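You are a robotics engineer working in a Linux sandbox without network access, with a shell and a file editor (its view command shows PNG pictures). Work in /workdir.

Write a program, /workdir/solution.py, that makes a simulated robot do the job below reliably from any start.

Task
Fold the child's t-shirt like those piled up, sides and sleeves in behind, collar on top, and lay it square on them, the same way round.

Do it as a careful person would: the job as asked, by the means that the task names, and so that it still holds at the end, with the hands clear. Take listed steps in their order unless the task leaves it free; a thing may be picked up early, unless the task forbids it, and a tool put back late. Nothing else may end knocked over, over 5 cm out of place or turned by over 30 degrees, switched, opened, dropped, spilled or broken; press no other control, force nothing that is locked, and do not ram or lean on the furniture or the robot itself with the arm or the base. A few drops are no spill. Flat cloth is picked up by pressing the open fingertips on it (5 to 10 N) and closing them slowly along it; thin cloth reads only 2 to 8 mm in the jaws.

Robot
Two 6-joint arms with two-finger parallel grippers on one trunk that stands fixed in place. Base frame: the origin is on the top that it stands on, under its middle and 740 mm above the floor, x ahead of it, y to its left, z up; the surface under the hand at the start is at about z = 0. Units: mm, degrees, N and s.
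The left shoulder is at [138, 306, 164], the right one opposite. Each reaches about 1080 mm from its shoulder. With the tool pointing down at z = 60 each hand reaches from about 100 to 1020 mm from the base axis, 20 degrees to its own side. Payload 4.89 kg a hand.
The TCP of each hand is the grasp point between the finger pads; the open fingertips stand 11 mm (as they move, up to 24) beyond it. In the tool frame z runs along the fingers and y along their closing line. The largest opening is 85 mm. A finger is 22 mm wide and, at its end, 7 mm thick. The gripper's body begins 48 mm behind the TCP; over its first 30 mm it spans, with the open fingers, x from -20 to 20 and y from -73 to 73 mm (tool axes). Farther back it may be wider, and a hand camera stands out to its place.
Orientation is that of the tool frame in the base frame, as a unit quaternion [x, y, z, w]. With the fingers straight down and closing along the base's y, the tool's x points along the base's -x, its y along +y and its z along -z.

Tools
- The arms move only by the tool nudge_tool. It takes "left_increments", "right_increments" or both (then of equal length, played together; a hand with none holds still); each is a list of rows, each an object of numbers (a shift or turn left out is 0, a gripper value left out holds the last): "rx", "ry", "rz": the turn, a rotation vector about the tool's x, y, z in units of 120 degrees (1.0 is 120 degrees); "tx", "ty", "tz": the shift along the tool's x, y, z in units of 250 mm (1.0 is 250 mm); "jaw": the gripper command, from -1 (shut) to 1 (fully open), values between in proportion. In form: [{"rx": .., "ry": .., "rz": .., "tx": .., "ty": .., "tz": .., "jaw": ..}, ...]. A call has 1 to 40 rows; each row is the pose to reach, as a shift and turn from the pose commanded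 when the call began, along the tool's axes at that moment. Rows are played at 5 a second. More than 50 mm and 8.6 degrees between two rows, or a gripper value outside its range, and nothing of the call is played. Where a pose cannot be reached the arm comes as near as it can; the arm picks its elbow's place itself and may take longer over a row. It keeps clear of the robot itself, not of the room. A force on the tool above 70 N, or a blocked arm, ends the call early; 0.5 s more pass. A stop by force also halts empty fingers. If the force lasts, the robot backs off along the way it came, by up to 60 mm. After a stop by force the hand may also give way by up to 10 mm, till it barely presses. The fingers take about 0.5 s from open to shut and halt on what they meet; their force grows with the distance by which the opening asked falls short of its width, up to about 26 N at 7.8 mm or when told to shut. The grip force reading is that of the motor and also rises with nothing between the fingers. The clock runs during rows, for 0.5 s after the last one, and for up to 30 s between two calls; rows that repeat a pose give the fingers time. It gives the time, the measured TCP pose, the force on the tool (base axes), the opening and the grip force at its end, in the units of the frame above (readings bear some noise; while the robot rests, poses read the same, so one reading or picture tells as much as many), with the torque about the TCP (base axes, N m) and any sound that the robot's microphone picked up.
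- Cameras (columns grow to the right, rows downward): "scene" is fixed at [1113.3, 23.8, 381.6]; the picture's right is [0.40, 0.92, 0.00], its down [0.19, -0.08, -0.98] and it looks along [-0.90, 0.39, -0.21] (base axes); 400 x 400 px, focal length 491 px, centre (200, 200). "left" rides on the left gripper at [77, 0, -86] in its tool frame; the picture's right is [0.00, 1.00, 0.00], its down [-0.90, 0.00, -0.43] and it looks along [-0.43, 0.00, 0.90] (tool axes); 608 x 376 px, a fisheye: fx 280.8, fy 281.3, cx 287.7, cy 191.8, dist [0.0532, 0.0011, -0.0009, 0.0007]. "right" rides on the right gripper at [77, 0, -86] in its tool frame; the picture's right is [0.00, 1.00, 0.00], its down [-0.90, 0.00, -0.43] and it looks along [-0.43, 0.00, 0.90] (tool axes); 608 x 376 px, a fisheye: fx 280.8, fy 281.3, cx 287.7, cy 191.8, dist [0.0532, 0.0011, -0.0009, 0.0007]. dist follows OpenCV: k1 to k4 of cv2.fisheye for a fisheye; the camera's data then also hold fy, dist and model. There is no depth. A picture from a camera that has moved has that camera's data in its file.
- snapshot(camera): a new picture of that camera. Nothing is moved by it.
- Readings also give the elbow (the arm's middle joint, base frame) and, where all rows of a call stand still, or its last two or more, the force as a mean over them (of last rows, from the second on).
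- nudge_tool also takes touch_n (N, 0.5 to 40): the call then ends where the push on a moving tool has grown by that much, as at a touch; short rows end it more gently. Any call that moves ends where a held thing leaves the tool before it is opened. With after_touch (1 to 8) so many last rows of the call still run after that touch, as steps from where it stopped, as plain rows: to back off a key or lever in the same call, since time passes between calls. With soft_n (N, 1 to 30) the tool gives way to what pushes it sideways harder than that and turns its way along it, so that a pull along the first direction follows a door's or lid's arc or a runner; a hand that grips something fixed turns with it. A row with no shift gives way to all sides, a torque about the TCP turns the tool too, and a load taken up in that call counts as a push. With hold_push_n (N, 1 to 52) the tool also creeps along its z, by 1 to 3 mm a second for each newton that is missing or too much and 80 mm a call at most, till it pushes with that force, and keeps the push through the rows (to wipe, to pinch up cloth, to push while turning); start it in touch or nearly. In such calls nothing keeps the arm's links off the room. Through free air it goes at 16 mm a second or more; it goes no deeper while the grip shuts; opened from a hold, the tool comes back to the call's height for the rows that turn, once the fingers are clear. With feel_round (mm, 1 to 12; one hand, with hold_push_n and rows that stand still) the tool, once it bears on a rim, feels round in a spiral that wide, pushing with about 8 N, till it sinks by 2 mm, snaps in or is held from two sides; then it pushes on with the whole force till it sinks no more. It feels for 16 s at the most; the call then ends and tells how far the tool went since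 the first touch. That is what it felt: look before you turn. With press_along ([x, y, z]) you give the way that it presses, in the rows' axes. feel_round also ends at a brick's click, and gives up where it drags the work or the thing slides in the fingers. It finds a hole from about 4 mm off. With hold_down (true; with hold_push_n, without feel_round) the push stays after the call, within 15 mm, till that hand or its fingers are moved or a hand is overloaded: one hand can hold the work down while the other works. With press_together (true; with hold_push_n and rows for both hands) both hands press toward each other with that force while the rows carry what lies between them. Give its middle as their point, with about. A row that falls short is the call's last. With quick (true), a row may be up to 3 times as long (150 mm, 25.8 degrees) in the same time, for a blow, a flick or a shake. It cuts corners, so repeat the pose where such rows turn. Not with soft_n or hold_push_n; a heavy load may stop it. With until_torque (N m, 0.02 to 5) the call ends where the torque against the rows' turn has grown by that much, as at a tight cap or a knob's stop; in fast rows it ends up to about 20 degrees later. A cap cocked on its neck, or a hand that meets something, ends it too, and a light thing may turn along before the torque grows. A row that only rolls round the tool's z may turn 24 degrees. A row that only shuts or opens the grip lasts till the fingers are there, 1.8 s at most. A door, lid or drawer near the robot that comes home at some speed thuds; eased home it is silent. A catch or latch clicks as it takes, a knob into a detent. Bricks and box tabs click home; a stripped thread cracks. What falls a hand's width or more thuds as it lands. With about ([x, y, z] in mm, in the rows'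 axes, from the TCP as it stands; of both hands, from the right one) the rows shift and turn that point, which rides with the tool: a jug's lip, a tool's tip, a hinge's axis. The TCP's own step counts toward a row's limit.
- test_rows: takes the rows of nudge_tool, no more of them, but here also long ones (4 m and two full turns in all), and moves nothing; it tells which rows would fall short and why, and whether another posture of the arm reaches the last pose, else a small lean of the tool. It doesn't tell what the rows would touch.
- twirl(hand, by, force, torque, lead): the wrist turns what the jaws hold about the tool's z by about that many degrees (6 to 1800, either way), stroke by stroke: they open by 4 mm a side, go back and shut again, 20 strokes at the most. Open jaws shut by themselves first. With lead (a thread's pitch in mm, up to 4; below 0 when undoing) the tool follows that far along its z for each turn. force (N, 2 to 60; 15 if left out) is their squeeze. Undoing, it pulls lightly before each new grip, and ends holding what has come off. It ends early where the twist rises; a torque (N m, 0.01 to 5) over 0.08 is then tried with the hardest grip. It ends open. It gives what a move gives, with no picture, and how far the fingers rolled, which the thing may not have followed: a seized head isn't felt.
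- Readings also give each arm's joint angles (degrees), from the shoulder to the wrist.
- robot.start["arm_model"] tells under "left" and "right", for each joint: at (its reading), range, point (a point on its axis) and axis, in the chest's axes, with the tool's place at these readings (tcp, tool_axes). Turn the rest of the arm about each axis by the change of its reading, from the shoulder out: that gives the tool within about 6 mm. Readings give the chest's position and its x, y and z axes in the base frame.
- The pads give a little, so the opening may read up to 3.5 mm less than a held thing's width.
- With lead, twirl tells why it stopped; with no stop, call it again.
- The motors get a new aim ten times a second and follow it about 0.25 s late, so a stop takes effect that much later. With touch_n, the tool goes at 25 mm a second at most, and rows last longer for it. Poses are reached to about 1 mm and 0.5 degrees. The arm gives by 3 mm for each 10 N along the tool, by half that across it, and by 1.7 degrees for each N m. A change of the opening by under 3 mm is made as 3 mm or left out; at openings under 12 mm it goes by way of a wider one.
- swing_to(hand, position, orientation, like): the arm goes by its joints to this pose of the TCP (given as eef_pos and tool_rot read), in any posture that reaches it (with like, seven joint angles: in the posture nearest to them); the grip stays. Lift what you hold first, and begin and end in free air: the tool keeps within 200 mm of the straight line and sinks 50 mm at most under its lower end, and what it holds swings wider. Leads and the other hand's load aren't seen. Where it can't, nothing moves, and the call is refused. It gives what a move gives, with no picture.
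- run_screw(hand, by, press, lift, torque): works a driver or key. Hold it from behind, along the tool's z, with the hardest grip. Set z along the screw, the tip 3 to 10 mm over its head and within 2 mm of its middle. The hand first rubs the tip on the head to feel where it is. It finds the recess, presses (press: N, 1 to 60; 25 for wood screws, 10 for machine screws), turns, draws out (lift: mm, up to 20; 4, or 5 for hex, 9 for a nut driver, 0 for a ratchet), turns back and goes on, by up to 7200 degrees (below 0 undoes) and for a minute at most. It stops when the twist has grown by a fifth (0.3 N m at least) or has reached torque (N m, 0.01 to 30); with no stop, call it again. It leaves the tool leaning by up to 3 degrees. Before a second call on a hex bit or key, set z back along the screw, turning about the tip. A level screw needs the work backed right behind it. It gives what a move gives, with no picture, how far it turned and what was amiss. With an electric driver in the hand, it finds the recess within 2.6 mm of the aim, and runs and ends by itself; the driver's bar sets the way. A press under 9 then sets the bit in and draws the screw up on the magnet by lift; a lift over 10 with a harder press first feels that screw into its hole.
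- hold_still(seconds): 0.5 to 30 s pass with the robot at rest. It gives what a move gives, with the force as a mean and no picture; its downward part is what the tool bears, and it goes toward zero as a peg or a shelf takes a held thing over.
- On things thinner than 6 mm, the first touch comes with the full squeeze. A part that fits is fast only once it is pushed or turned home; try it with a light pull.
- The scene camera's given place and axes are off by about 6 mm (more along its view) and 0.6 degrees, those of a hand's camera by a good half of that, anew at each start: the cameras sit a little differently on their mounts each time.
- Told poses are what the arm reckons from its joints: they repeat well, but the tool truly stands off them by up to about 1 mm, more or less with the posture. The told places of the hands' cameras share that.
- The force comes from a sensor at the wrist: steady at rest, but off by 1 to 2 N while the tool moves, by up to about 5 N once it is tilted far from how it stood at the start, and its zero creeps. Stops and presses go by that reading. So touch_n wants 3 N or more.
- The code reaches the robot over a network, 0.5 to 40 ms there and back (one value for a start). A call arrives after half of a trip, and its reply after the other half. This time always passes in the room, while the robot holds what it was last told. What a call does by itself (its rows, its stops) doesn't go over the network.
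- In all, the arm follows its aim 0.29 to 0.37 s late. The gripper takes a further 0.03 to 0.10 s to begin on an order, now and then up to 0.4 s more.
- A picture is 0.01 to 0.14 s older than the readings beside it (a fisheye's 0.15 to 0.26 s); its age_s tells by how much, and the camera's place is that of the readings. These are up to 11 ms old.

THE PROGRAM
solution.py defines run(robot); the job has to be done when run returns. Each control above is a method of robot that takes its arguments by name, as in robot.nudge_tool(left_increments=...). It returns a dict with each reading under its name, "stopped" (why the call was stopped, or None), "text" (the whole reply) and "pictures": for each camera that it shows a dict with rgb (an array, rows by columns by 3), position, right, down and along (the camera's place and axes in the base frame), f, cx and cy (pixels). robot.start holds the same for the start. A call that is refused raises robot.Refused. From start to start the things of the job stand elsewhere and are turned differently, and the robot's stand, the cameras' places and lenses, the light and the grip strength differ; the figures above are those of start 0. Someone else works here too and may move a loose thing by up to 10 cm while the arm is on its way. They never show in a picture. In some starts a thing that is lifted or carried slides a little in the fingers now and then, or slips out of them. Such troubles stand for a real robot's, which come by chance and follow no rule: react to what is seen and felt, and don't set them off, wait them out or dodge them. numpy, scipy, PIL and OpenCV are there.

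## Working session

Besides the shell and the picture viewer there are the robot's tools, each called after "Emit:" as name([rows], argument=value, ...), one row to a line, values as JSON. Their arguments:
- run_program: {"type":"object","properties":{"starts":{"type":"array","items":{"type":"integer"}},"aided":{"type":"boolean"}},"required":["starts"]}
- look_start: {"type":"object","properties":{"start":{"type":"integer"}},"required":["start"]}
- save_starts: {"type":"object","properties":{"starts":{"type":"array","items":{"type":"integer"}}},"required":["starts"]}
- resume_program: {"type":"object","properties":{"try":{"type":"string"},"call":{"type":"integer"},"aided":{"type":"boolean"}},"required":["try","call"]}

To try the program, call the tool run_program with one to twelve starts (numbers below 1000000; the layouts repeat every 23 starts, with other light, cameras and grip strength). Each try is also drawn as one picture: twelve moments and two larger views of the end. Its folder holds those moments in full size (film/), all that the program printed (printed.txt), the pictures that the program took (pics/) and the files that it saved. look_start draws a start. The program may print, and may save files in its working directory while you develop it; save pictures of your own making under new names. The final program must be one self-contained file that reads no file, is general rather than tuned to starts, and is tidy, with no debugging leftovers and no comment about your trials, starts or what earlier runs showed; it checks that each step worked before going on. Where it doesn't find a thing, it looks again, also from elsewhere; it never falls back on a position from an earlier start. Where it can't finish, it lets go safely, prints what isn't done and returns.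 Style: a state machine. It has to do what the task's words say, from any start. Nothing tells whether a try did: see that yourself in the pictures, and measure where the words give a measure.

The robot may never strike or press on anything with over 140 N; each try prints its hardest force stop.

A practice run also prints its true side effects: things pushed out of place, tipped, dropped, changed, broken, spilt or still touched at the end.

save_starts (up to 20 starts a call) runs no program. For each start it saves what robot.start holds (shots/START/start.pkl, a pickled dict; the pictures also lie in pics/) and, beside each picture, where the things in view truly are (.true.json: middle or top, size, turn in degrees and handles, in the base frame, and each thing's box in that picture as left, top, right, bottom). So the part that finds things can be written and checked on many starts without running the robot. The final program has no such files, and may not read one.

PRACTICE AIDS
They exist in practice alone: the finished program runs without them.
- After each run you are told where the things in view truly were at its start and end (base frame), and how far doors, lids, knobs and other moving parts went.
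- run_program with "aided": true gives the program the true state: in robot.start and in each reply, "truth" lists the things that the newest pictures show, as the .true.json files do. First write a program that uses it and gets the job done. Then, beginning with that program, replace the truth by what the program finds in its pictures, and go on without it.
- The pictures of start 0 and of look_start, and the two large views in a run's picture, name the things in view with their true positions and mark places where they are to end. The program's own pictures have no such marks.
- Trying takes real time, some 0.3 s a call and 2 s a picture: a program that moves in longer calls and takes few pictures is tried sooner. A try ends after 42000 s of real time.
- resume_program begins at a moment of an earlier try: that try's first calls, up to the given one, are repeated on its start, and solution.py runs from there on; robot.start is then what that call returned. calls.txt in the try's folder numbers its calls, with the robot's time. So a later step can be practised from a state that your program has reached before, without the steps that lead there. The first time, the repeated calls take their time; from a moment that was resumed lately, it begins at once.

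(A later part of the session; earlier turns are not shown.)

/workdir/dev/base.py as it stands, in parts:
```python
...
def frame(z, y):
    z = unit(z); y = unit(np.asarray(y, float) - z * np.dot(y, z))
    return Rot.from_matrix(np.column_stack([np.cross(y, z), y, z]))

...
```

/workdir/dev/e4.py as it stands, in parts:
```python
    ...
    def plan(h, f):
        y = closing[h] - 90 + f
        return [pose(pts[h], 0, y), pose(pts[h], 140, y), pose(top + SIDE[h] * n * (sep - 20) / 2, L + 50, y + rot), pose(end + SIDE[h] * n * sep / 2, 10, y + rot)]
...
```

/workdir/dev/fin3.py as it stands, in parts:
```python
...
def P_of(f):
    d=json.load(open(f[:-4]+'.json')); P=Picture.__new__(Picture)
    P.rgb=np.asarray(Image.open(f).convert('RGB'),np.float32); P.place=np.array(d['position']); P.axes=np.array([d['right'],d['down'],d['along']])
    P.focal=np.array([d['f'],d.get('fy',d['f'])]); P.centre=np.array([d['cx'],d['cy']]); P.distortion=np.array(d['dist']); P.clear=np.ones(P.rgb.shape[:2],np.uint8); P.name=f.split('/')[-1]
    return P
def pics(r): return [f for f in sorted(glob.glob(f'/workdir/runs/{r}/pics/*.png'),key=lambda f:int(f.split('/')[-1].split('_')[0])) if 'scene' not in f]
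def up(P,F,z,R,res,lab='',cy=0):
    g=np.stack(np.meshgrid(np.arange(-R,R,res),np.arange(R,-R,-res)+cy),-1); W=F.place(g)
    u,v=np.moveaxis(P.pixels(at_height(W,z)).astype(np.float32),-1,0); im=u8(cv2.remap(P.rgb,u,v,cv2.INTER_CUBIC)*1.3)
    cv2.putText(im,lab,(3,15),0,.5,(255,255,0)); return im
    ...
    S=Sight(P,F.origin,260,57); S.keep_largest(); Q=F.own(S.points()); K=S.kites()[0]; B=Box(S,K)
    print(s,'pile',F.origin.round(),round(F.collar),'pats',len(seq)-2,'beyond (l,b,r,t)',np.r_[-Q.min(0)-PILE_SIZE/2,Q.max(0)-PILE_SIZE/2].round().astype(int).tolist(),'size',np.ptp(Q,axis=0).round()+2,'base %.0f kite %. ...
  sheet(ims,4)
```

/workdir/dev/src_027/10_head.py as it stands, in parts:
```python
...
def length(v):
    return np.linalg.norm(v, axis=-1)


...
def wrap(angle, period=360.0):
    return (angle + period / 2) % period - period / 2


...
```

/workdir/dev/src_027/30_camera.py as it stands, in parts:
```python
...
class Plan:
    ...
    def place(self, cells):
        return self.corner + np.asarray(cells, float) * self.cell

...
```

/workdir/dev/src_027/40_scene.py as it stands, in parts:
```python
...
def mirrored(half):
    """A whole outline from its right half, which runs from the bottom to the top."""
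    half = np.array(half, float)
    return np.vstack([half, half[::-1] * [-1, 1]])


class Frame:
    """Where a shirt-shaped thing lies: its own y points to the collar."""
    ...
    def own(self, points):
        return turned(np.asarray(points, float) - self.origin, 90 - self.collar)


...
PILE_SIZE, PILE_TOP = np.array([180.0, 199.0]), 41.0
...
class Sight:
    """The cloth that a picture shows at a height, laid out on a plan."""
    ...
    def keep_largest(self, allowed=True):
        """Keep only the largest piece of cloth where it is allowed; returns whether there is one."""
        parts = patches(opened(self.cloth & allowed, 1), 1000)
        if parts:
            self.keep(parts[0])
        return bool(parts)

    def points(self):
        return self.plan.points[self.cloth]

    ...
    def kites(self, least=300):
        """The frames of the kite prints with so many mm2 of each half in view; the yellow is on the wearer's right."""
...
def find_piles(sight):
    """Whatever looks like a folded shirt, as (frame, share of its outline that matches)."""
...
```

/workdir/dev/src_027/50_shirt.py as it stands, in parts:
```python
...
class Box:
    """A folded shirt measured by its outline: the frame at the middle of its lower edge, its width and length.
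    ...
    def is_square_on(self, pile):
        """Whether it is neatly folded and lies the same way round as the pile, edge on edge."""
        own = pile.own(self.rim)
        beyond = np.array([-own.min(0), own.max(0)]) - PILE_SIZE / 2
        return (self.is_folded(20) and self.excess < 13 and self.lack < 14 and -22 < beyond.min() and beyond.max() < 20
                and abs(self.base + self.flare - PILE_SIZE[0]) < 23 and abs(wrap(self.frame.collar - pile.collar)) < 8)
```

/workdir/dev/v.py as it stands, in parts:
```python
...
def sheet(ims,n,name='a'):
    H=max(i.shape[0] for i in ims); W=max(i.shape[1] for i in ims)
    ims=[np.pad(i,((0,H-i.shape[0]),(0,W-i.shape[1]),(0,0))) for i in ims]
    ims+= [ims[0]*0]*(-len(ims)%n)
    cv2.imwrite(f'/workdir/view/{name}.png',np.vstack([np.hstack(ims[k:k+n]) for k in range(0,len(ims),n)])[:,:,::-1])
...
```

Emit:
run_program(starts=[507,509,511,512,514,517,518,519,522,523,525,528])

```text
start 507: the program ran to its end; ended at 203 s after 111 calls; force stops 0; side effects: none; picture: runs/030_start507/film.png
truly, at the start (base frame, mm): small t-shirt middle [481.0, 508.0, 32.0], its own corners (two of the hem, then the upper outer ends) [[582.0, 496.0, 6.0], [505.0, 542.0, 2.0], [444.0, 602.0, 3.0], [476.0, 407.0, 1.0]], the middle of its top edge [375.0, 514.0, 9.0], 23% lying open; folded t-shirt middle [671.0, 322.0, 30.0], turned 57.0 degrees; folded t-shirt middle [671.0, 316.0, 10.0], turned 55.0 degrees
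truly, at the end (base frame, mm): small t-shirt middle [680.0, 321.0, 56.0], its own corners (two of the hem, then the upper outer ends) [[598.0, 330.0, 49.0], [643.0, 383.0, 52.0], [627.0, 331.0, 50.0], [659.0, 364.0, 64.0]], the middle of its top edge [604.0, 376.0, 42.0], 27% lying open
done: the shirt lies folded on the pile

start 509: the program ran to its end; ended at 211 s after 111 calls; force stops 0; side effects: none; picture: runs/030_start509/film.png
truly, at the start (base frame, mm): small t-shirt middle [488.0, 551.0, 32.0], its own corners (two of the hem, then the upper outer ends) [[570.0, 492.0, 6.0], [526.0, 570.0, 2.0], [502.0, 652.0, 3.0], [434.0, 466.0, 1.0]], the middle of its top edge [399.0, 609.0, 9.0], 23% lying open; folded t-shirt middle [706.0, 291.0, 30.0], turned 53.0 degrees; folded t-shirt middle [705.0, 286.0, 10.0], turned 52.0 degrees
truly, at the end (base frame, mm): small t-shirt middle [714.0, 296.0, 53.0], its own corners (two of the hem, then the upper outer ends) [[625.0, 318.0, 58.0], [679.0, 389.0, 48.0], [663.0, 334.0, 48.0], [715.0, 341.0, 61.0]], the middle of its top edge [630.0, 345.0, 49.0], 28% lying open
done: the shirt lies folded on the pile

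start 511: the program ran to its end; ended at 400 s after 199 calls; force stops 0; side effects: none; picture: runs/030_start511/film.png
truly, at the start (base frame, mm): small t-shirt middle [522.0, -255.0, 32.0], its own corners (two of the hem, then the upper outer ends) [[447.0, -323.0, 6.0], [532.0, -296.0, 2.0], [618.0, -290.0, 3.0], [450.0, -184.0, 1.0]], the middle of its top edge [597.0, -180.0, 9.0], 23% lying open; folded t-shirt middle [330.0, -500.0, 30.0], turned -48.0 degrees; folded t-shirt middle [326.0, -500.0, 10.0], turned -49.0 degrees
truly, at the end (base frame, mm): small t-shirt middle [314.0, -502.0, 53.0], its own corners (two of the hem, then the upper outer ends) [[332.0, -418.0, 47.0], [387.0, -492.0, 52.0], [385.0, -460.0, 43.0], [357.0, -488.0, 53.0]], the middle of its top edge [383.0, -423.0, 42.0], 31% lying open; folded t-shirt middle [330.0, -500.0, 30.0], turned -48.0 degrees; folded t-shirt middle [326.0, -500.0, 10.0], turned -49.0 degrees
fold_in_half: the right hand holds too little cloth
done: the shirt lies folded on the pile

start 512: the program ran to its end; ended at 257 s after 112 calls; force stops 0; side effects: none; picture: runs/030_start512/film.png
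truly, at the start (base frame, mm): small t-shirt middle [623.0, -423.0, 32.0], its own corners (two of the hem, then the upper outer ends) [[554.0, -498.0, 6.0], [636.0, -464.0, 2.0], [721.0, -449.0, 3.0], [544.0, -360.0, 1.0]], the middle of its top edge [690.0, -342.0, 9.0], 23% lying open; folded t-shirt middle [397.0, -633.0, 30.0], turned -46.0 degrees; folded t-shirt middle [393.0, -634.0, 10.0], turned -48.0 degrees
truly, at the end (base frame, mm): small t-shirt middle [393.0, -633.0, 54.0], its own corners (two of the hem, then the upper outer ends) [[426.0, -556.0, 47.0], [463.0, -610.0, 58.0], [412.0, -589.0, 46.0], [440.0, -628.0, 58.0]], the middle of its top edge [459.0, -557.0, 42.0], 28% lying open; folded t-shirt middle [390.0, -629.0, 30.0], turned -45.0 degrees; folded t-shirt middle [393.0, -634.0, 10.0], turned -48.0 degrees
done: the shirt lies folded on the pile

start 514: the program ran to its end; ended at 419 s after 227 calls; force stops 0; side effects: none; picture: runs/030_start514/film.png
truly, at the start (base frame, mm): small t-shirt middle [497.0, 547.0, 32.0], its own corners (two of the hem, then the upper outer ends) [[591.0, 509.0, 6.0], [530.0, 574.0, 2.0], [487.0, 648.0, 3.0], [465.0, 451.0, 1.0]], the middle of its top edge [397.0, 581.0, 9.0], 23% lying open
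truly, at the end (base frame, mm): small t-shirt middle [669.0, 337.0, 54.0], its own corners (two of the hem, then the upper outer ends) [[597.0, 375.0, 50.0], [656.0, 421.0, 48.0], [650.0, 389.0, 69.0], [648.0, 365.0, 54.0]], the middle of its top edge [589.0, 399.0, 42.0], 29% lying open
done: the shirt lies folded on the pile

start 517: the program ran to its end; ended at 952 s after 372 calls; force stops 0; side effects: none; picture: runs/030_start517/film.png
truly, at the start (base frame, mm): small t-shirt middle [189.0, 210.0, 32.0], its own corners (two of the hem, then the upper outer ends) [[270.0, 149.0, 6.0], [228.0, 228.0, 2.0], [205.0, 311.0, 3.0], [134.0, 126.0, 1.0]], the middle of its top edge [102.0, 270.0, 9.0], 23% lying open; folded t-shirt middle [385.0, 43.0, 30.0], turned 26.0 degrees; folded t-shirt middle [388.0, 38.0, 10.0], turned 25.0 degrees
truly, at the end (base frame, mm): small t-shirt middle [392.0, 39.0, 55.0], its own corners (two of the hem, then the upper outer ends) [[303.0, 80.0, 53.0], [414.0, 116.0, 60.0], [374.0, 93.0, 44.0], [348.0, 91.0, 43.0]], the middle of its top edge [340.0, 121.0, 42.0], 30% lying open
examine: the arms find no way to their goals
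spread_by_hem: the arms have no room for the move
examine: the arms find no way to their goals
done: the shirt lies folded on the pile

start 518: the program ran to its end; ended at 244 s after 121 calls; force stops 0; side effects: none; picture: runs/030_start518/film.png
truly, at the start (base frame, mm): small t-shirt middle [556.0, -315.0, 32.0], its own corners (two of the hem, then the upper outer ends) [[505.0, -403.0, 6.0], [578.0, -352.0, 2.0], [657.0, -319.0, 3.0], [465.0, -271.0, 1.0]], the middle of its top edge [604.0, -221.0, 9.0], 23% lying open; folded t-shirt middle [328.0, -486.0, 30.0], turned -46.0 degrees; folded t-shirt middle [325.0, -487.0, 10.0], turned -47.0 degrees
truly, at the end (base frame, mm): small t-shirt middle [317.0, -493.0, 53.0], its own corners (two of the hem, then the upper outer ends) [[319.0, -427.0, 56.0], [401.0, -474.0, 53.0], [346.0, -445.0, 46.0], [371.0, -463.0, 55.0]], the middle of its top edge [406.0, -433.0, 42.0], 31% lying open; folded t-shirt middle [328.0, -486.0, 30.0], turned -46.0 degrees; folded t-shirt middle [325.0, -487.0, 10.0], turned -47.0 degrees
done: the shirt lies folded on the pile

start 519: the program ran to its end; ended at 786 s after 420 calls; force stops 0; side effects: none; picture: runs/030_start519/film.png
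truly, at the start (base frame, mm): small t-shirt middle [208.0, 184.0, 32.0], its own corners (two of the hem, then the upper outer ends) [[298.0, 136.0, 6.0], [244.0, 207.0, 2.0], [208.0, 285.0, 3.0], [166.0, 92.0, 1.0]], the middle of its top edge [112.0, 229.0, 9.0], 23% lying open; folded t-shirt middle [420.0, 58.0, 30.0], turned 47.0 degrees; folded t-shirt middle [420.0, 55.0, 10.0], turned 46.0 degrees
truly, at the end (base frame, mm): small t-shirt middle [422.0, 58.0, 56.0], its own corners (two of the hem, then the upper outer ends) [[323.0, 77.0, 50.0], [426.0, 140.0, 45.0], [384.0, 89.0, 46.0], [389.0, 132.0, 50.0]], the middle of its top edge [346.0, 118.0, 45.0], 27% lying open
spread_by_ends: the left hand fell short
spread_by_hem: the left hand fell short
recover: the arms find no way to their goals
recover: the arms find no way to their goals
draw_out: the arms have no room for the move
spread_by_corner: the arms have no room for the move
draw_out: the arms have no room for the move
draw_out: the arms have no room for the move
spread_by_hem: the left hand fell short
recover: the arms find no way to their goals
recover: the arms find no way to their goals
examine: the arms find no way to their goals
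done: the shirt lies folded on the pile

start 522: the program ran to its end; ended at 203 s after 111 calls; force stops 0; side effects: none; picture: runs/030_start522/film.png
truly, at the start (base frame, mm): small t-shirt middle [504.0, 484.0, 32.0], its own corners (two of the hem, then the upper outer ends) [[594.0, 436.0, 6.0], [540.0, 508.0, 2.0], [505.0, 586.0, 3.0], [463.0, 393.0, 1.0]], the middle of its top edge [408.0, 529.0, 9.0], 23% lying open; folded t-shirt middle [713.0, 327.0, 30.0], turned 49.0 degrees
truly, at the end (base frame, mm): small t-shirt middle [719.0, 328.0, 54.0], its own corners (two of the hem, then the upper outer ends) [[657.0, 362.0, 53.0], [658.0, 405.0, 45.0], [671.0, 347.0, 52.0], [701.0, 358.0, 53.0]], the middle of its top edge [650.0, 393.0, 45.0], 25% lying open
done: the shirt lies folded on the pile

start 523: the program ran to its end; ended at 248 s after 124 calls; force stops 0; side effects: none; picture: runs/030_start523/film.png
truly, at the start (base frame, mm): small t-shirt middle [515.0, -282.0, 32.0], its own corners (two of the hem, then the upper outer ends) [[448.0, -358.0, 6.0], [530.0, -322.0, 2.0], [614.0, -306.0, 3.0], [436.0, -220.0, 1.0]], the middle of its top edge [581.0, -199.0, 9.0], 23% lying open; folded t-shirt middle [285.0, -494.0, 30.0], turned -53.0 degrees; folded t-shirt middle [281.0, -496.0, 10.0], turned -54.0 degrees
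truly, at the end (base frame, mm): small t-shirt middle [289.0, -502.0, 53.0], its own corners (two of the hem, then the upper outer ends) [[310.0, -419.0, 48.0], [370.0, -487.0, 51.0], [352.0, -468.0, 56.0], [338.0, -459.0, 48.0]], the middle of its top edge [373.0, -449.0, 41.0], 30% lying open; folded t-shirt middle [291.0, -507.0, 30.0], turned -56.0 degrees; folded t-shirt middle [284.0, -503.0, 10.0], turned -56.0 degrees
done: the shirt lies folded on the pile

start 525: the program ran to its end; ended at 224 s after 112 calls; force stops 0; side effects: none; picture: runs/030_start525/film.png
truly, at the start (base frame, mm): small t-shirt middle [528.0, -250.0, 32.0], its own corners (two of the hem, then the upper outer ends) [[479.0, -338.0, 6.0], [551.0, -286.0, 2.0], [630.0, -252.0, 3.0], [437.0, -206.0, 1.0]], the middle of its top edge [575.0, -155.0, 9.0], 23% lying open; folded t-shirt middle [312.0, -486.0, 30.0], turned -34.0 degrees; folded t-shirt middle [306.0, -485.0, 10.0], turned -36.0 degrees
truly, at the end (base frame, mm): small t-shirt middle [310.0, -490.0, 54.0], its own corners (two of the hem, then the upper outer ends) [[312.0, -415.0, 48.0], [383.0, -492.0, 62.0], [358.0, -453.0, 64.0], [338.0, -445.0, 60.0]], the middle of its top edge [376.0, -414.0, 42.0], 30% lying open; folded t-shirt middle [312.0, -486.0, 30.0], turned -34.0 degrees; folded t-shirt middle [306.0, -485.0, 10.0], turned -36.0 degrees
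done: the shirt lies folded on the pile

start 528: the program ran to its end; ended at 265 s after 126 calls; force stops 0; side effects: none; picture: runs/030_start528/film.png
truly, at the start (base frame, mm): small t-shirt middle [539.0, -255.0, 32.0], its own corners (two of the hem, then the upper outer ends) [[506.0, -351.0, 6.0], [568.0, -287.0, 2.0], [640.0, -239.0, 3.0], [442.0, -228.0, 1.0]], the middle of its top edge [569.0, -153.0, 9.0], 23% lying open; folded t-shirt middle [294.0, -504.0, 30.0], turned -32.0 degrees; folded t-shirt middle [288.0, -503.0, 10.0], turned -33.0 degrees
truly, at the end (base frame, mm): small t-shirt middle [292.0, -513.0, 52.0], its own corners (two of the hem, then the upper outer ends) [[285.0, -417.0, 45.0], [372.0, -479.0, 61.0], [307.0, -468.0, 48.0], [325.0, -443.0, 48.0]], the middle of its top edge [352.0, -433.0, 42.0], 29% lying open; folded t-shirt middle [308.0, -520.0, 30.0], turned -37.0 degrees; folded t-shirt middle [295.0, -508.0, 10.0], turned -35.0 degrees
done: the shirt lies folded on the pile
```

```bash
cd /workdir/dev; rm -f ../view/a.png; OMP_NUM_THREADS=1 python fin3.py 030 507 509 511 512 514 517 518 519 522 523 525 528
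```

```text
507 pile [671. 323.] 146 pats 1 beyond (l,b,r,t) [-5, 4, 4, -1] size [182. 205.] base 153 kite 2 exc 7 lack 8 turn -1
509 pile [704. 297.] 143 pats 1 beyond (l,b,r,t) [-3, -3, 9, 1] size [189. 199.] base 160 kite -12 exc 7 lack 9 turn -2
511 pile [ 327. -498.] 42 pats 2 beyond (l,b,r,t) [11, 12, -3, 4] size [189. 217.] base 163 kite -6 exc 11 lack 7 turn 2
512 pile [ 398. -637.] 43 pats 1 beyond (l,b,r,t) [7, -4, -8, 9] size [181. 206.] base 167 kite -7 exc 2 lack 6 turn 1
514 pile [664. 336.] 138 pats 1 beyond (l,b,r,t) [-3, 6, 2, 8] size [181. 215.] base 160 kite -5 exc 4 lack 7 turn -1
517 pile [385.  42.] 116 pats 2 beyond (l,b,r,t) [4, 4, 6, -4] size [192. 201.] base 163 kite -3 exc 4 lack 8 turn 4
518 pile [ 324. -487.] 44 pats 2 beyond (l,b,r,t) [8, 12, 5, 2] size [195. 214.] base 160 kite 11 exc 10 lack 11 turn 1
519 pile [420.  62.] 137 pats 1 beyond (l,b,r,t) [-1, -1, -1, 1] size [180. 202.] base 152 kite -4 exc 10 lack 8 turn -1
522 pile [712. 333.] 138 pats 1 beyond (l,b,r,t) [-3, 2, -5, 1] size [174. 204.] base 154 kite 7 exc 7 lack 7 turn 1
523 pile [ 280. -467.] 54 pats 1 beyond (l,b,r,t) [-25, 36, 53, -12] size [210. 225.] base 161 kite 2 exc 8 lack 10 turn -18
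525 pile [ 311. -484.] 55 pats 1 beyond (l,b,r,t) [-1, 5, 7, 4] size [188. 210.] base 160 kite 1 exc 6 lack 9 turn -1
528 pile [ 295. -506.] 58 pats 3 beyond (l,b,r,t) [6, 5, 12, -6] size [200. 201.] base 162 kite 2 exc 13 lack 10 turn 0
```

View /workdir/view/a.png

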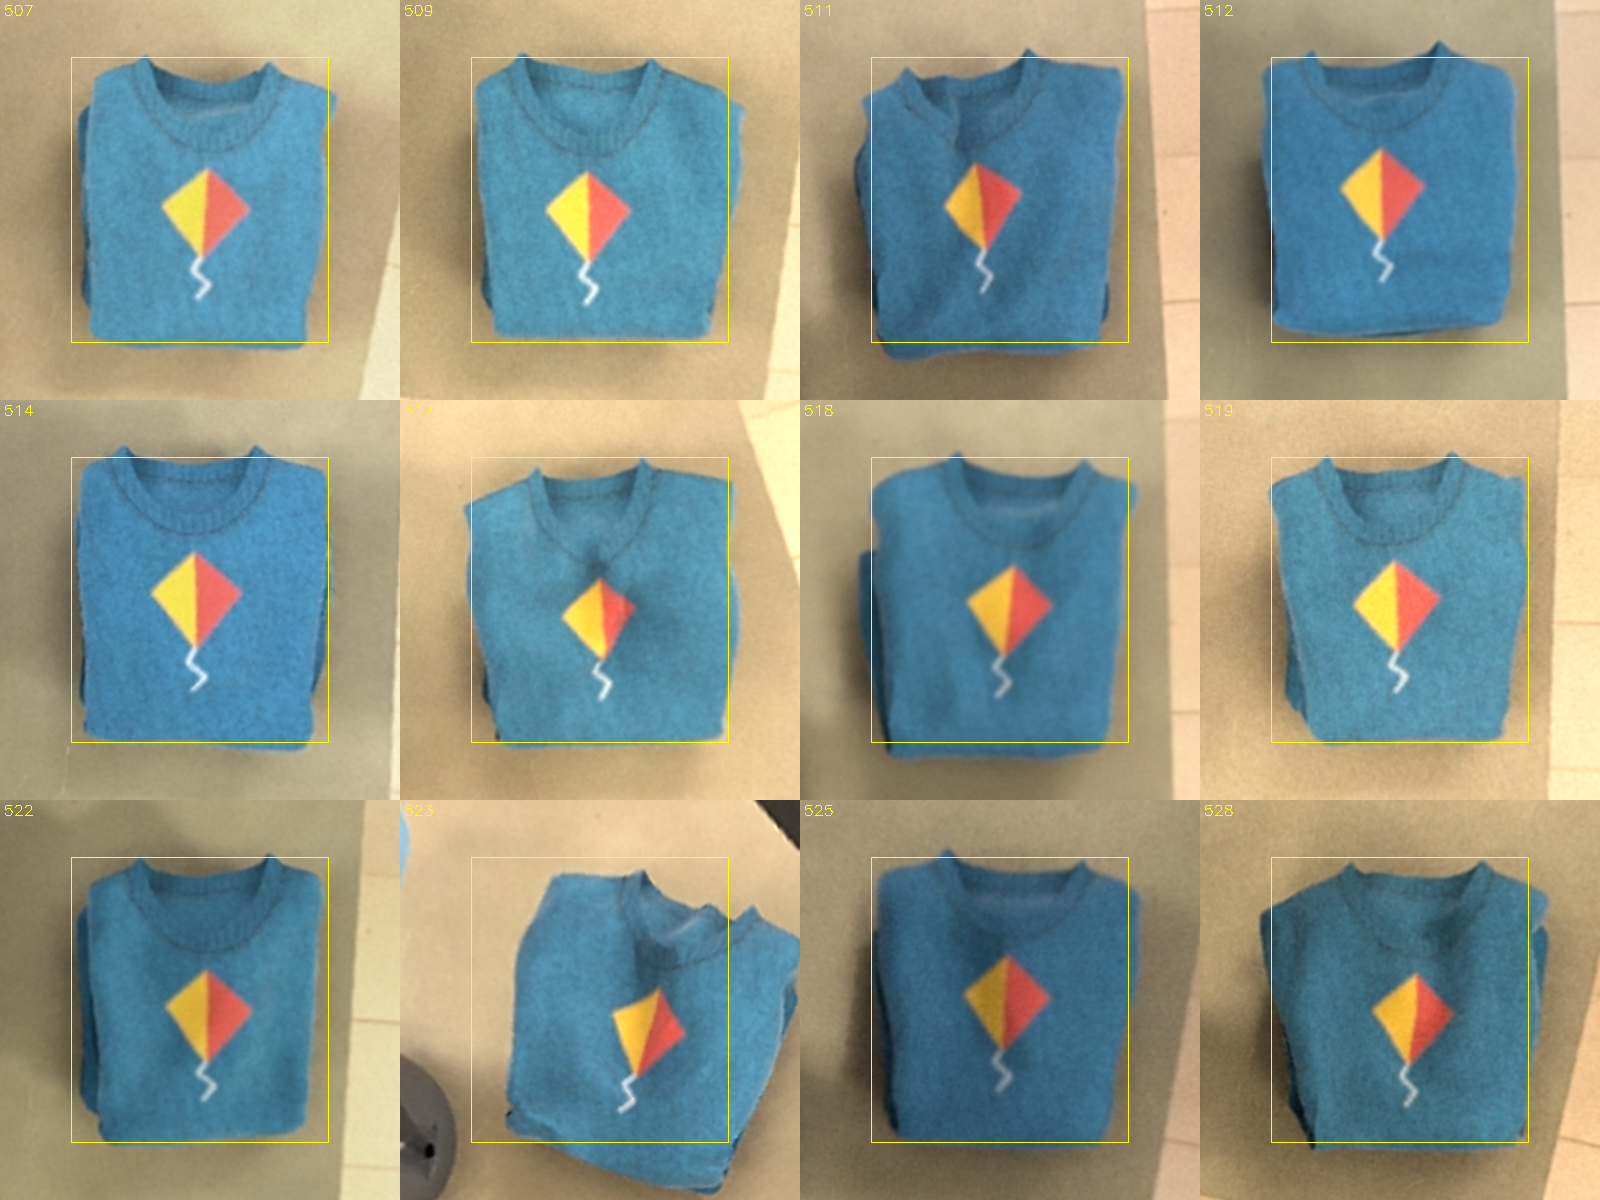

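```bash
cd /workdir/dev; cat > t52.py <<'EOF'
from fin3 import *
ims=[]
T={'030_start523':((285,-494,37),(291,-507,34)),'030_start528':((294,-504,58),(308,-520,53)),'030_start511':((330,-500,42),(330,-500,42)),'030_start512':((397,-633,44),(390,-629,45)),'027_start443':((397,-633,44),(384,-626,47))}
for r,(a,b) in T.items():
    F=Frame(a[:2],a[2]); G=Frame(b[:2],b[2]); seq=[]
    for f in pics(r)[::-1]:
        P=P_of(f)
        if P.place[2]>500: break
        if P.place[2]>380: seq.append(P)
    seq=seq[::-1]; out=[]
    for k,P in enumerate(seq[-5:]):
        z=57 if k else 36; im=up(P,F,z,135,.85,r[9:]+' '+P.name[:-4])
        def q(p): p=F.own(p); return np.int32(np.column_stack([(p[:,0]+135)/.85,(135-p[:,1])/.85]))
        box=mirrored([(90,-99.5),(90,99.5)]); cv2.polylines(im,[q(F.place(box))],True,(255,255,0))
        if P is seq[-1]: cv2.polylines(im,[q(G.place(box))],True,(255,0,255))
        if k:
            S=Sight(P,F.origin,260,57); S.keep_largest(); B=Box(S,S.kites()[0]); cv2.putText(im,'b%.0f fl%.0f e%.0f l%.0f'%(B.base,B.flare,B.excess,B.length),(3,310),0,.5,(255,255,255))
            if P is seq[-1]:
                for nm,H in (('start',F),('end',G)):
                    Q=H.own(S.points()); print(r,nm,'beyond',np.r_[-Q.min(0)-PILE_SIZE/2,Q.max(0)-PILE_SIZE/2].round(),'size',np.ptp(Q,axis=0).round()+2,'turn %.0f'%wrap(B.frame.collar-H.collar))
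        out.append(im)
    ims+=out+[out[0]*0]*(5-len(out))
sheet(ims,5)
EOF
rm -f ../view/a.png; OMP_NUM_THREADS=1 python t52.py
```

```text
030_start523 start beyond [-1.  1. 17.  5.] size [197. 207.] turn -0
030_start523 end beyond [14. -2. -0.  8.] size [196. 207.] turn 3
030_start528 start beyond [ 4.  6. 14. -7.] size [200. 200.] turn 1
030_start528 end beyond [ 29.   6. -10.   2.] size [201. 209.] turn 6
030_start511 start beyond [15. 12. -7.  3.] size [190. 216.] turn 2
030_start511 end beyond [15. 12. -7.  3.] size [190. 216.] turn 2
030_start512 start beyond [ 3. -3. -4.  6.] size [181. 204.] turn 1
030_start512 end beyond [-6. -5.  4.  7.] size [180. 203.] turn -0
027_start443 start beyond [10.  5. -2. -3.] size [189. 203.] turn 1
027_start443 end beyond [-5. -0. 14.  3.] size [191. 204.] turn -2
```

View /workdir/view/a.png

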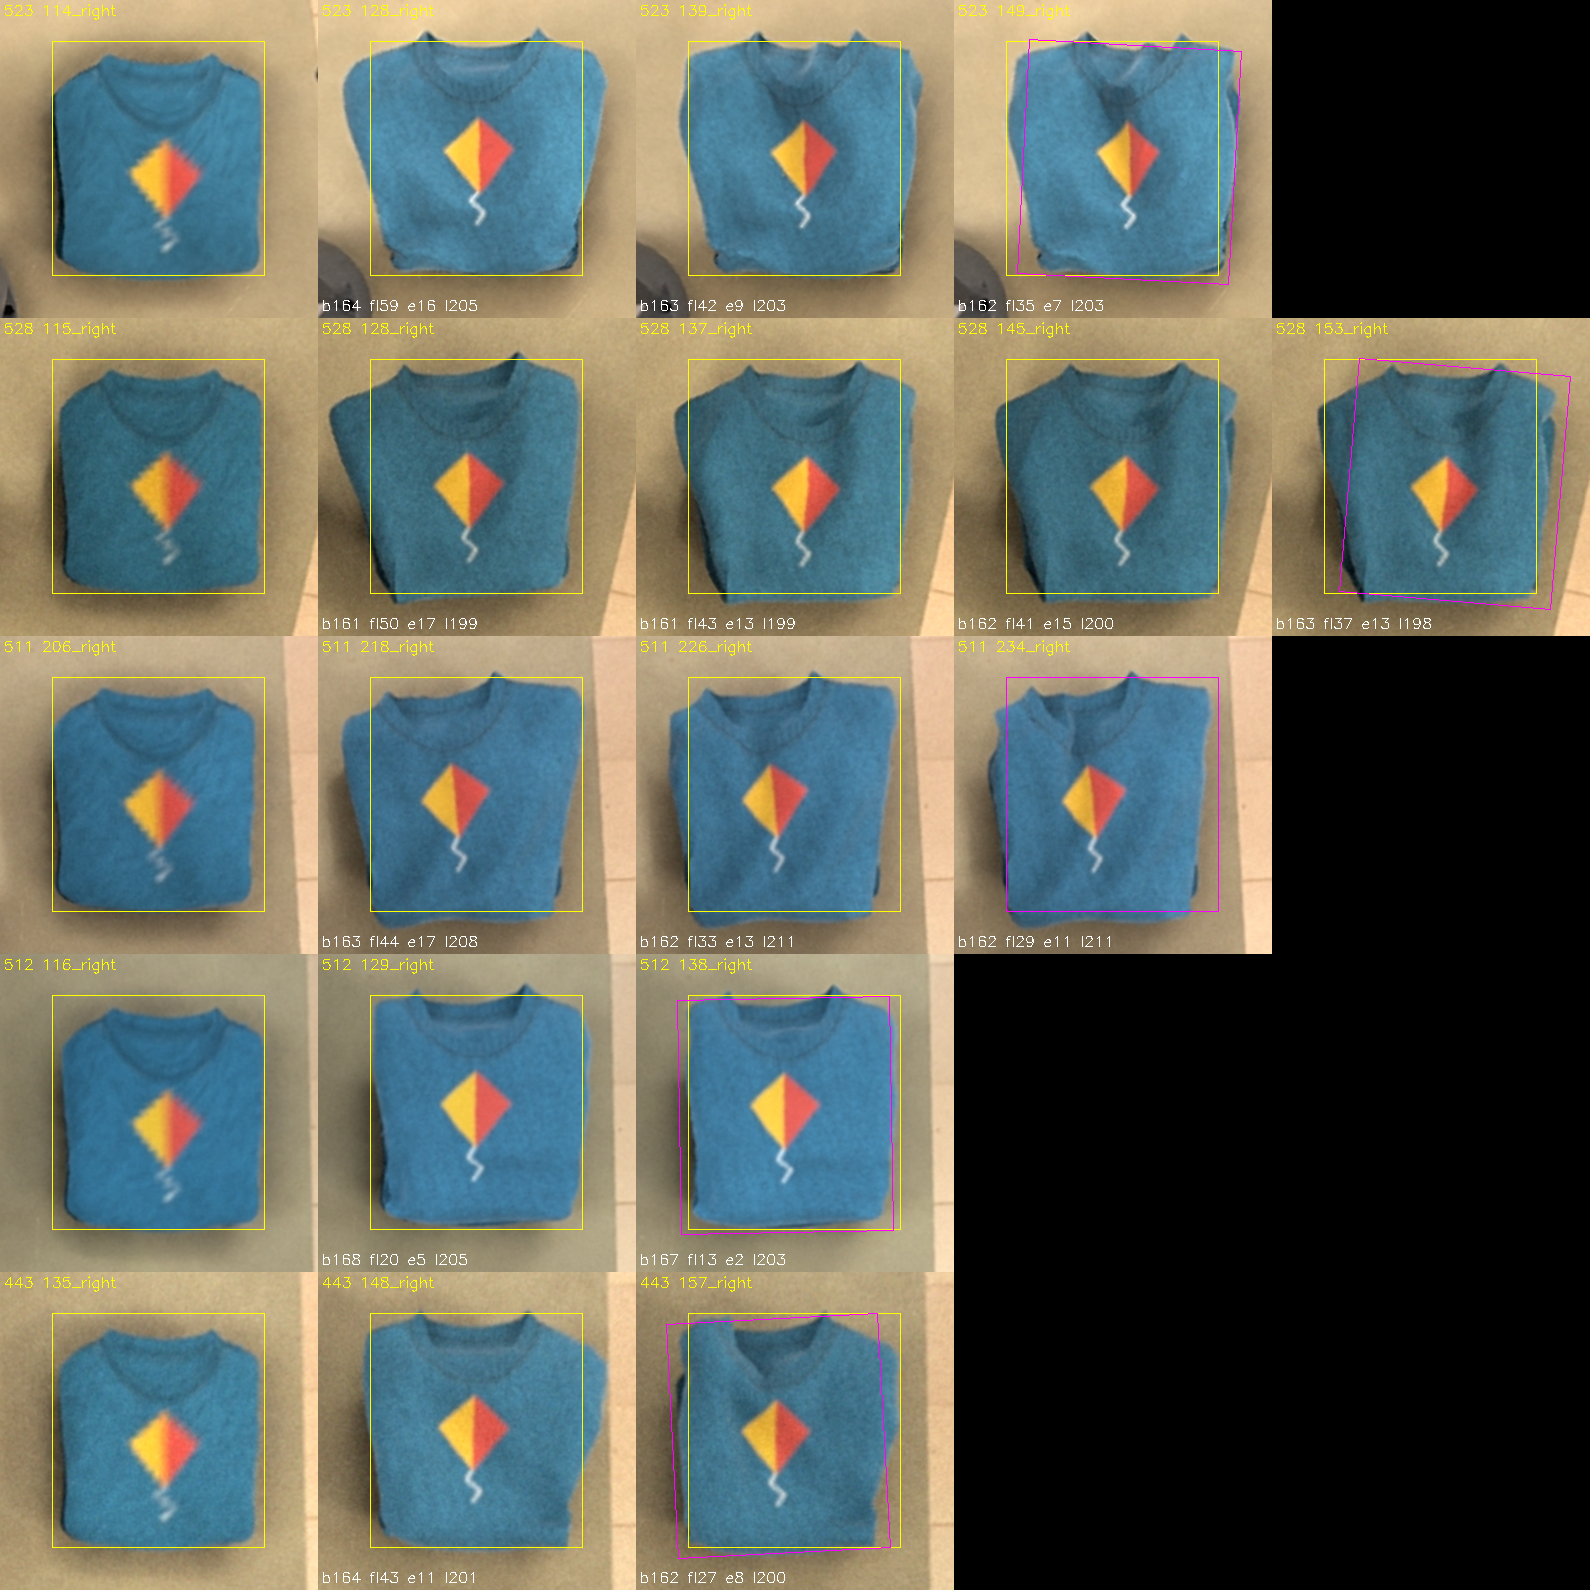

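```bash
cd /workdir/dev; cat > t53.py <<'EOF'
from fin3 import *
import os
for r in sorted(os.listdir('/workdir/runs')):
    if r[:3] not in('027','028','029','030'): continue
    seq=[]
    for f in pics(r)[::-1]:
        P=P_of(f)
        if P.place[2]>500: break
        if P.place[2]>380: seq.append(P)
    seq=seq[::-1]; P=seq[0]
    F=min(find_piles(Sight(P,P.place[:2],400,PILE_TOP-5)),key=lambda p:length(p[0].origin-P.place[:2]))[0]
    F=max(find_piles(Sight(P,F.origin,260,PILE_TOP-5)),key=lambda p:p[1])[0]
    out=[]
    for P in seq[1:]:
        S=Sight(P,F.origin,260,57); S.keep_largest(); B=Box(S,S.kites()[0]); Q=F.own(S.points())
        K=S.kites()[0]; kk=K.own(S.plan.points[(S.reds|S.yellows)&S.cloth]); kk=kk[length(kk)<45]
        out.append('w%.0f fl%.0f [%+.0f %+.0f] e%.0f k%.0f%s'%(B.base+B.flare,B.flare,-Q[:,0].min()-90,Q[:,0].max()-90,B.excess,len(kk)*4/100,'' if B.is_square_on(F) else '*'))
    print(r[9:],'%2d'%(int(r[9:])%23),' | '.join(out))
EOF
OMP_NUM_THREADS=1 timeout 570 python t53.py; cd ..; grep -l "lift_off" runs/*/printed.txt runs/*/dev.txt 2>/dev/null
```

```text
437  0 w181 fl24 [-4 +2] e5 k15 | w176 fl21 [-3 -3] e3 k16
440  3 w192 fl27 [-1 +13] e9 k17 | w184 fl20 [-5 +7] e6 k17
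443  6 w207 fl43 [+7 +18] e10 k17* | w189 fl27 [+10 -3] e6 k17
446  9 w201 fl37 [+1 +17] e11 k16 | w190 fl27 [+2 +7] e6 k16
447 10 w192 fl40 [-3 +14] e11 k15 | w188 fl35 [+9 -3] e11 k15 | w188 fl34 [+10 -4] e12 k15
448 11 w200 fl33 [+12 +6] e13 k17 | w187 fl21 [+3 +1] e7 k16
449 12 w178 fl18 [-6 +2] e7 k16 | w169 fl10 [-8 -5] e3 k16
450 13 w203 fl40 [+20 +2] e16 k16* | w195 fl31 [+13 +0] e9 k16 | w184 fl20 [+3 +0] e4 k16
453 16 w192 fl27 [-0 +12] e8 k16 | w185 fl22 [-0 +5] e4 k15
454 17 w205 fl35 [+13 +9] e13 k17* | w193 fl21 [+5 +6] e5 k17
457 20 w184 fl24 [-3 +4] e4 k18 | w181 fl19 [-2 +2] e3 k17
459 22 w195 fl27 [-3 +15] e7 k17 | w185 fl17 [-7 +9] e3 k16
461  1 w199 fl46 [+5 +12] e9 k18 | w184 fl31 [+1 +1] e5 k17 | w179 fl25 [+1 -2] e3 k17
462  2 w205 fl44 [+5 +19] e16 k16* | w191 fl30 [+3 +5] e12 k16
464  4 w191 fl25 [+5 +5] e7 k17 | w184 fl18 [+4 -0] e5 k17
465  5 w193 fl28 [-2 +13] e7 k18 | w187 fl24 [-2 +8] e5 k18
467  7 w206 fl51 [-2 +26] e11 k17* | w196 fl37 [+14 +1] e6 k15 | w194 fl36 [+15 -2] e6 k15
468  8 w186 fl30 [+2 +3] e9 k18 | w179 fl23 [-2 -1] e6 k17
473 13 w209 fl42 [+11 +16] e11 k17* | w191 fl26 [+7 +2] e4 k16
474 14 w210 fl45 [+13 +14] e12 k17* | w197 fl33 [+7 +8] e7 k17 | w189 fl24 [+6 +2] e4 k17
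475 15 w193 fl34 [+5 +7] e10 k18 | w181 fl20 [+0 +0] e5 k18
478 18 w195 fl33 [+21 -6] e14 k18* | w180 fl17 [+4 -6] e4 k18
479 19 w213 fl49 [+13 +18] e14 k17* | w195 fl33 [-1 +14] e9 k17 | w190 fl28 [-1 +11] e6 k17
481 21 w201 fl43 [+4 +16] e13 k16 | w186 fl28 [-4 +9] e6 k15
483  0 w198 fl33 [+0 +16] e8 k17 | w188 fl22 [-2 +8] e3 k16
487  4 w206 fl41 [+2 +22] e10 k15* | w197 fl31 [-0 +16] e7 k15 | w194 fl27 [-2 +14] e6 k15
488  5 w199 fl30 [+15 +2] e8 k15 | w188 fl20 [+7 -1] e5 k15
492  9 w179 fl20 [-4 +1] e3 k18 | w176 fl15 [-4 -1] e2 k18
493 10 w196 fl43 [+2 +12] e16 k16* | w181 fl26 [-3 +2] e9 k16
496 13 w197 fl29 [+17 -2] e12 k16 | w193 fl27 [+16 -6] e11 k16
501 18 w188 fl25 [+11 -4] e7 k17 | w178 fl14 [+2 -6] e4 k17
503 20 w180 fl24 [-6 +5] e7 k16 | w177 fl21 [-5 +0] e6 k15
507  1 w185 fl33 [-5 +8] e7 k15 | w181 fl28 [-5 +4] e7 k15
509  3 w200 fl41 [-0 +19] e12 k17 | w189 fl29 [-3 +9] e7 k16
511  5 w208 fl44 [+20 +4] e18 k17* | w195 fl33 [+12 -0] e13 k16* | w191 fl28 [+11 -3] e11 k15
512  6 w187 fl20 [+3 +2] e6 k17 | w181 fl14 [+7 -8] e2 k17
514  8 w184 fl21 [-3 +5] e5 k18 | w181 fl21 [-3 +2] e4 k18
517 11 w224 fl58 [+24 +19] e21 k15* | w197 fl33 [+6 +9] e5 k13 | w190 fl28 [+4 +6] e4 k13
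518 12 w200 fl38 [+9 +9] e9 k17 | w196 fl34 [+8 +6] e10 k17 | w196 fl35 [+8 +5] e10 k17
519 13 w196 fl45 [+11 +2] e21 k18* | w181 fl29 [-1 -1] e10 k17
522 16 w175 fl20 [-3 -5] e6 k18 | w174 fl21 [-3 -5] e7 k18
523 17 w223 fl59 [+23 +19] e16 k17* | w206 fl42 [+8 +16] e9 k16* | w197 fl36 [-1 +16] e8 k14
525 19 w201 fl41 [+6 +14] e12 k18 | w187 fl27 [-1 +7] e6 k18
528 22 w211 fl50 [+35 -6] e17 k18* | w204 fl43 [+13 +9] e13 k17* | w203 fl43 [+10 +12] e14 k17* | w200 fl38 [+6 +12] e13 k17
runs/019_start234/printed.txt
runs/019_start236/printed.txt
runs/019_start237/printed.txt
runs/019_start239/printed.txt
runs/019_start247/printed.txt
runs/021_start283/printed.txt
runs/021_start288/printed.txt
runs/021_start295/printed.txt
runs/019_start234/dev.txt
runs/019_start236/dev.txt
runs/019_start237/dev.txt
runs/019_start239/dev.txt
runs/019_start247/dev.txt
runs/021_start283/dev.txt
runs/021_start288/dev.txt
runs/021_start295/dev.txt
```

```bash
cd /workdir; md5sum solution.py dev/solution_027.py; wc -l solution.py; ls; grep -n "open(\|imread\|np.load\|pickle\|imwrite\|truth" solution.py | head
```

```text
b4d283ed821dfe6190b55f9acd4e11aa  solution.py
b4d283ed821dfe6190b55f9acd4e11aa  dev/solution_027.py
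1675 solution.py
dev
pics
runs
shots
solution.py
src
start0
view
```

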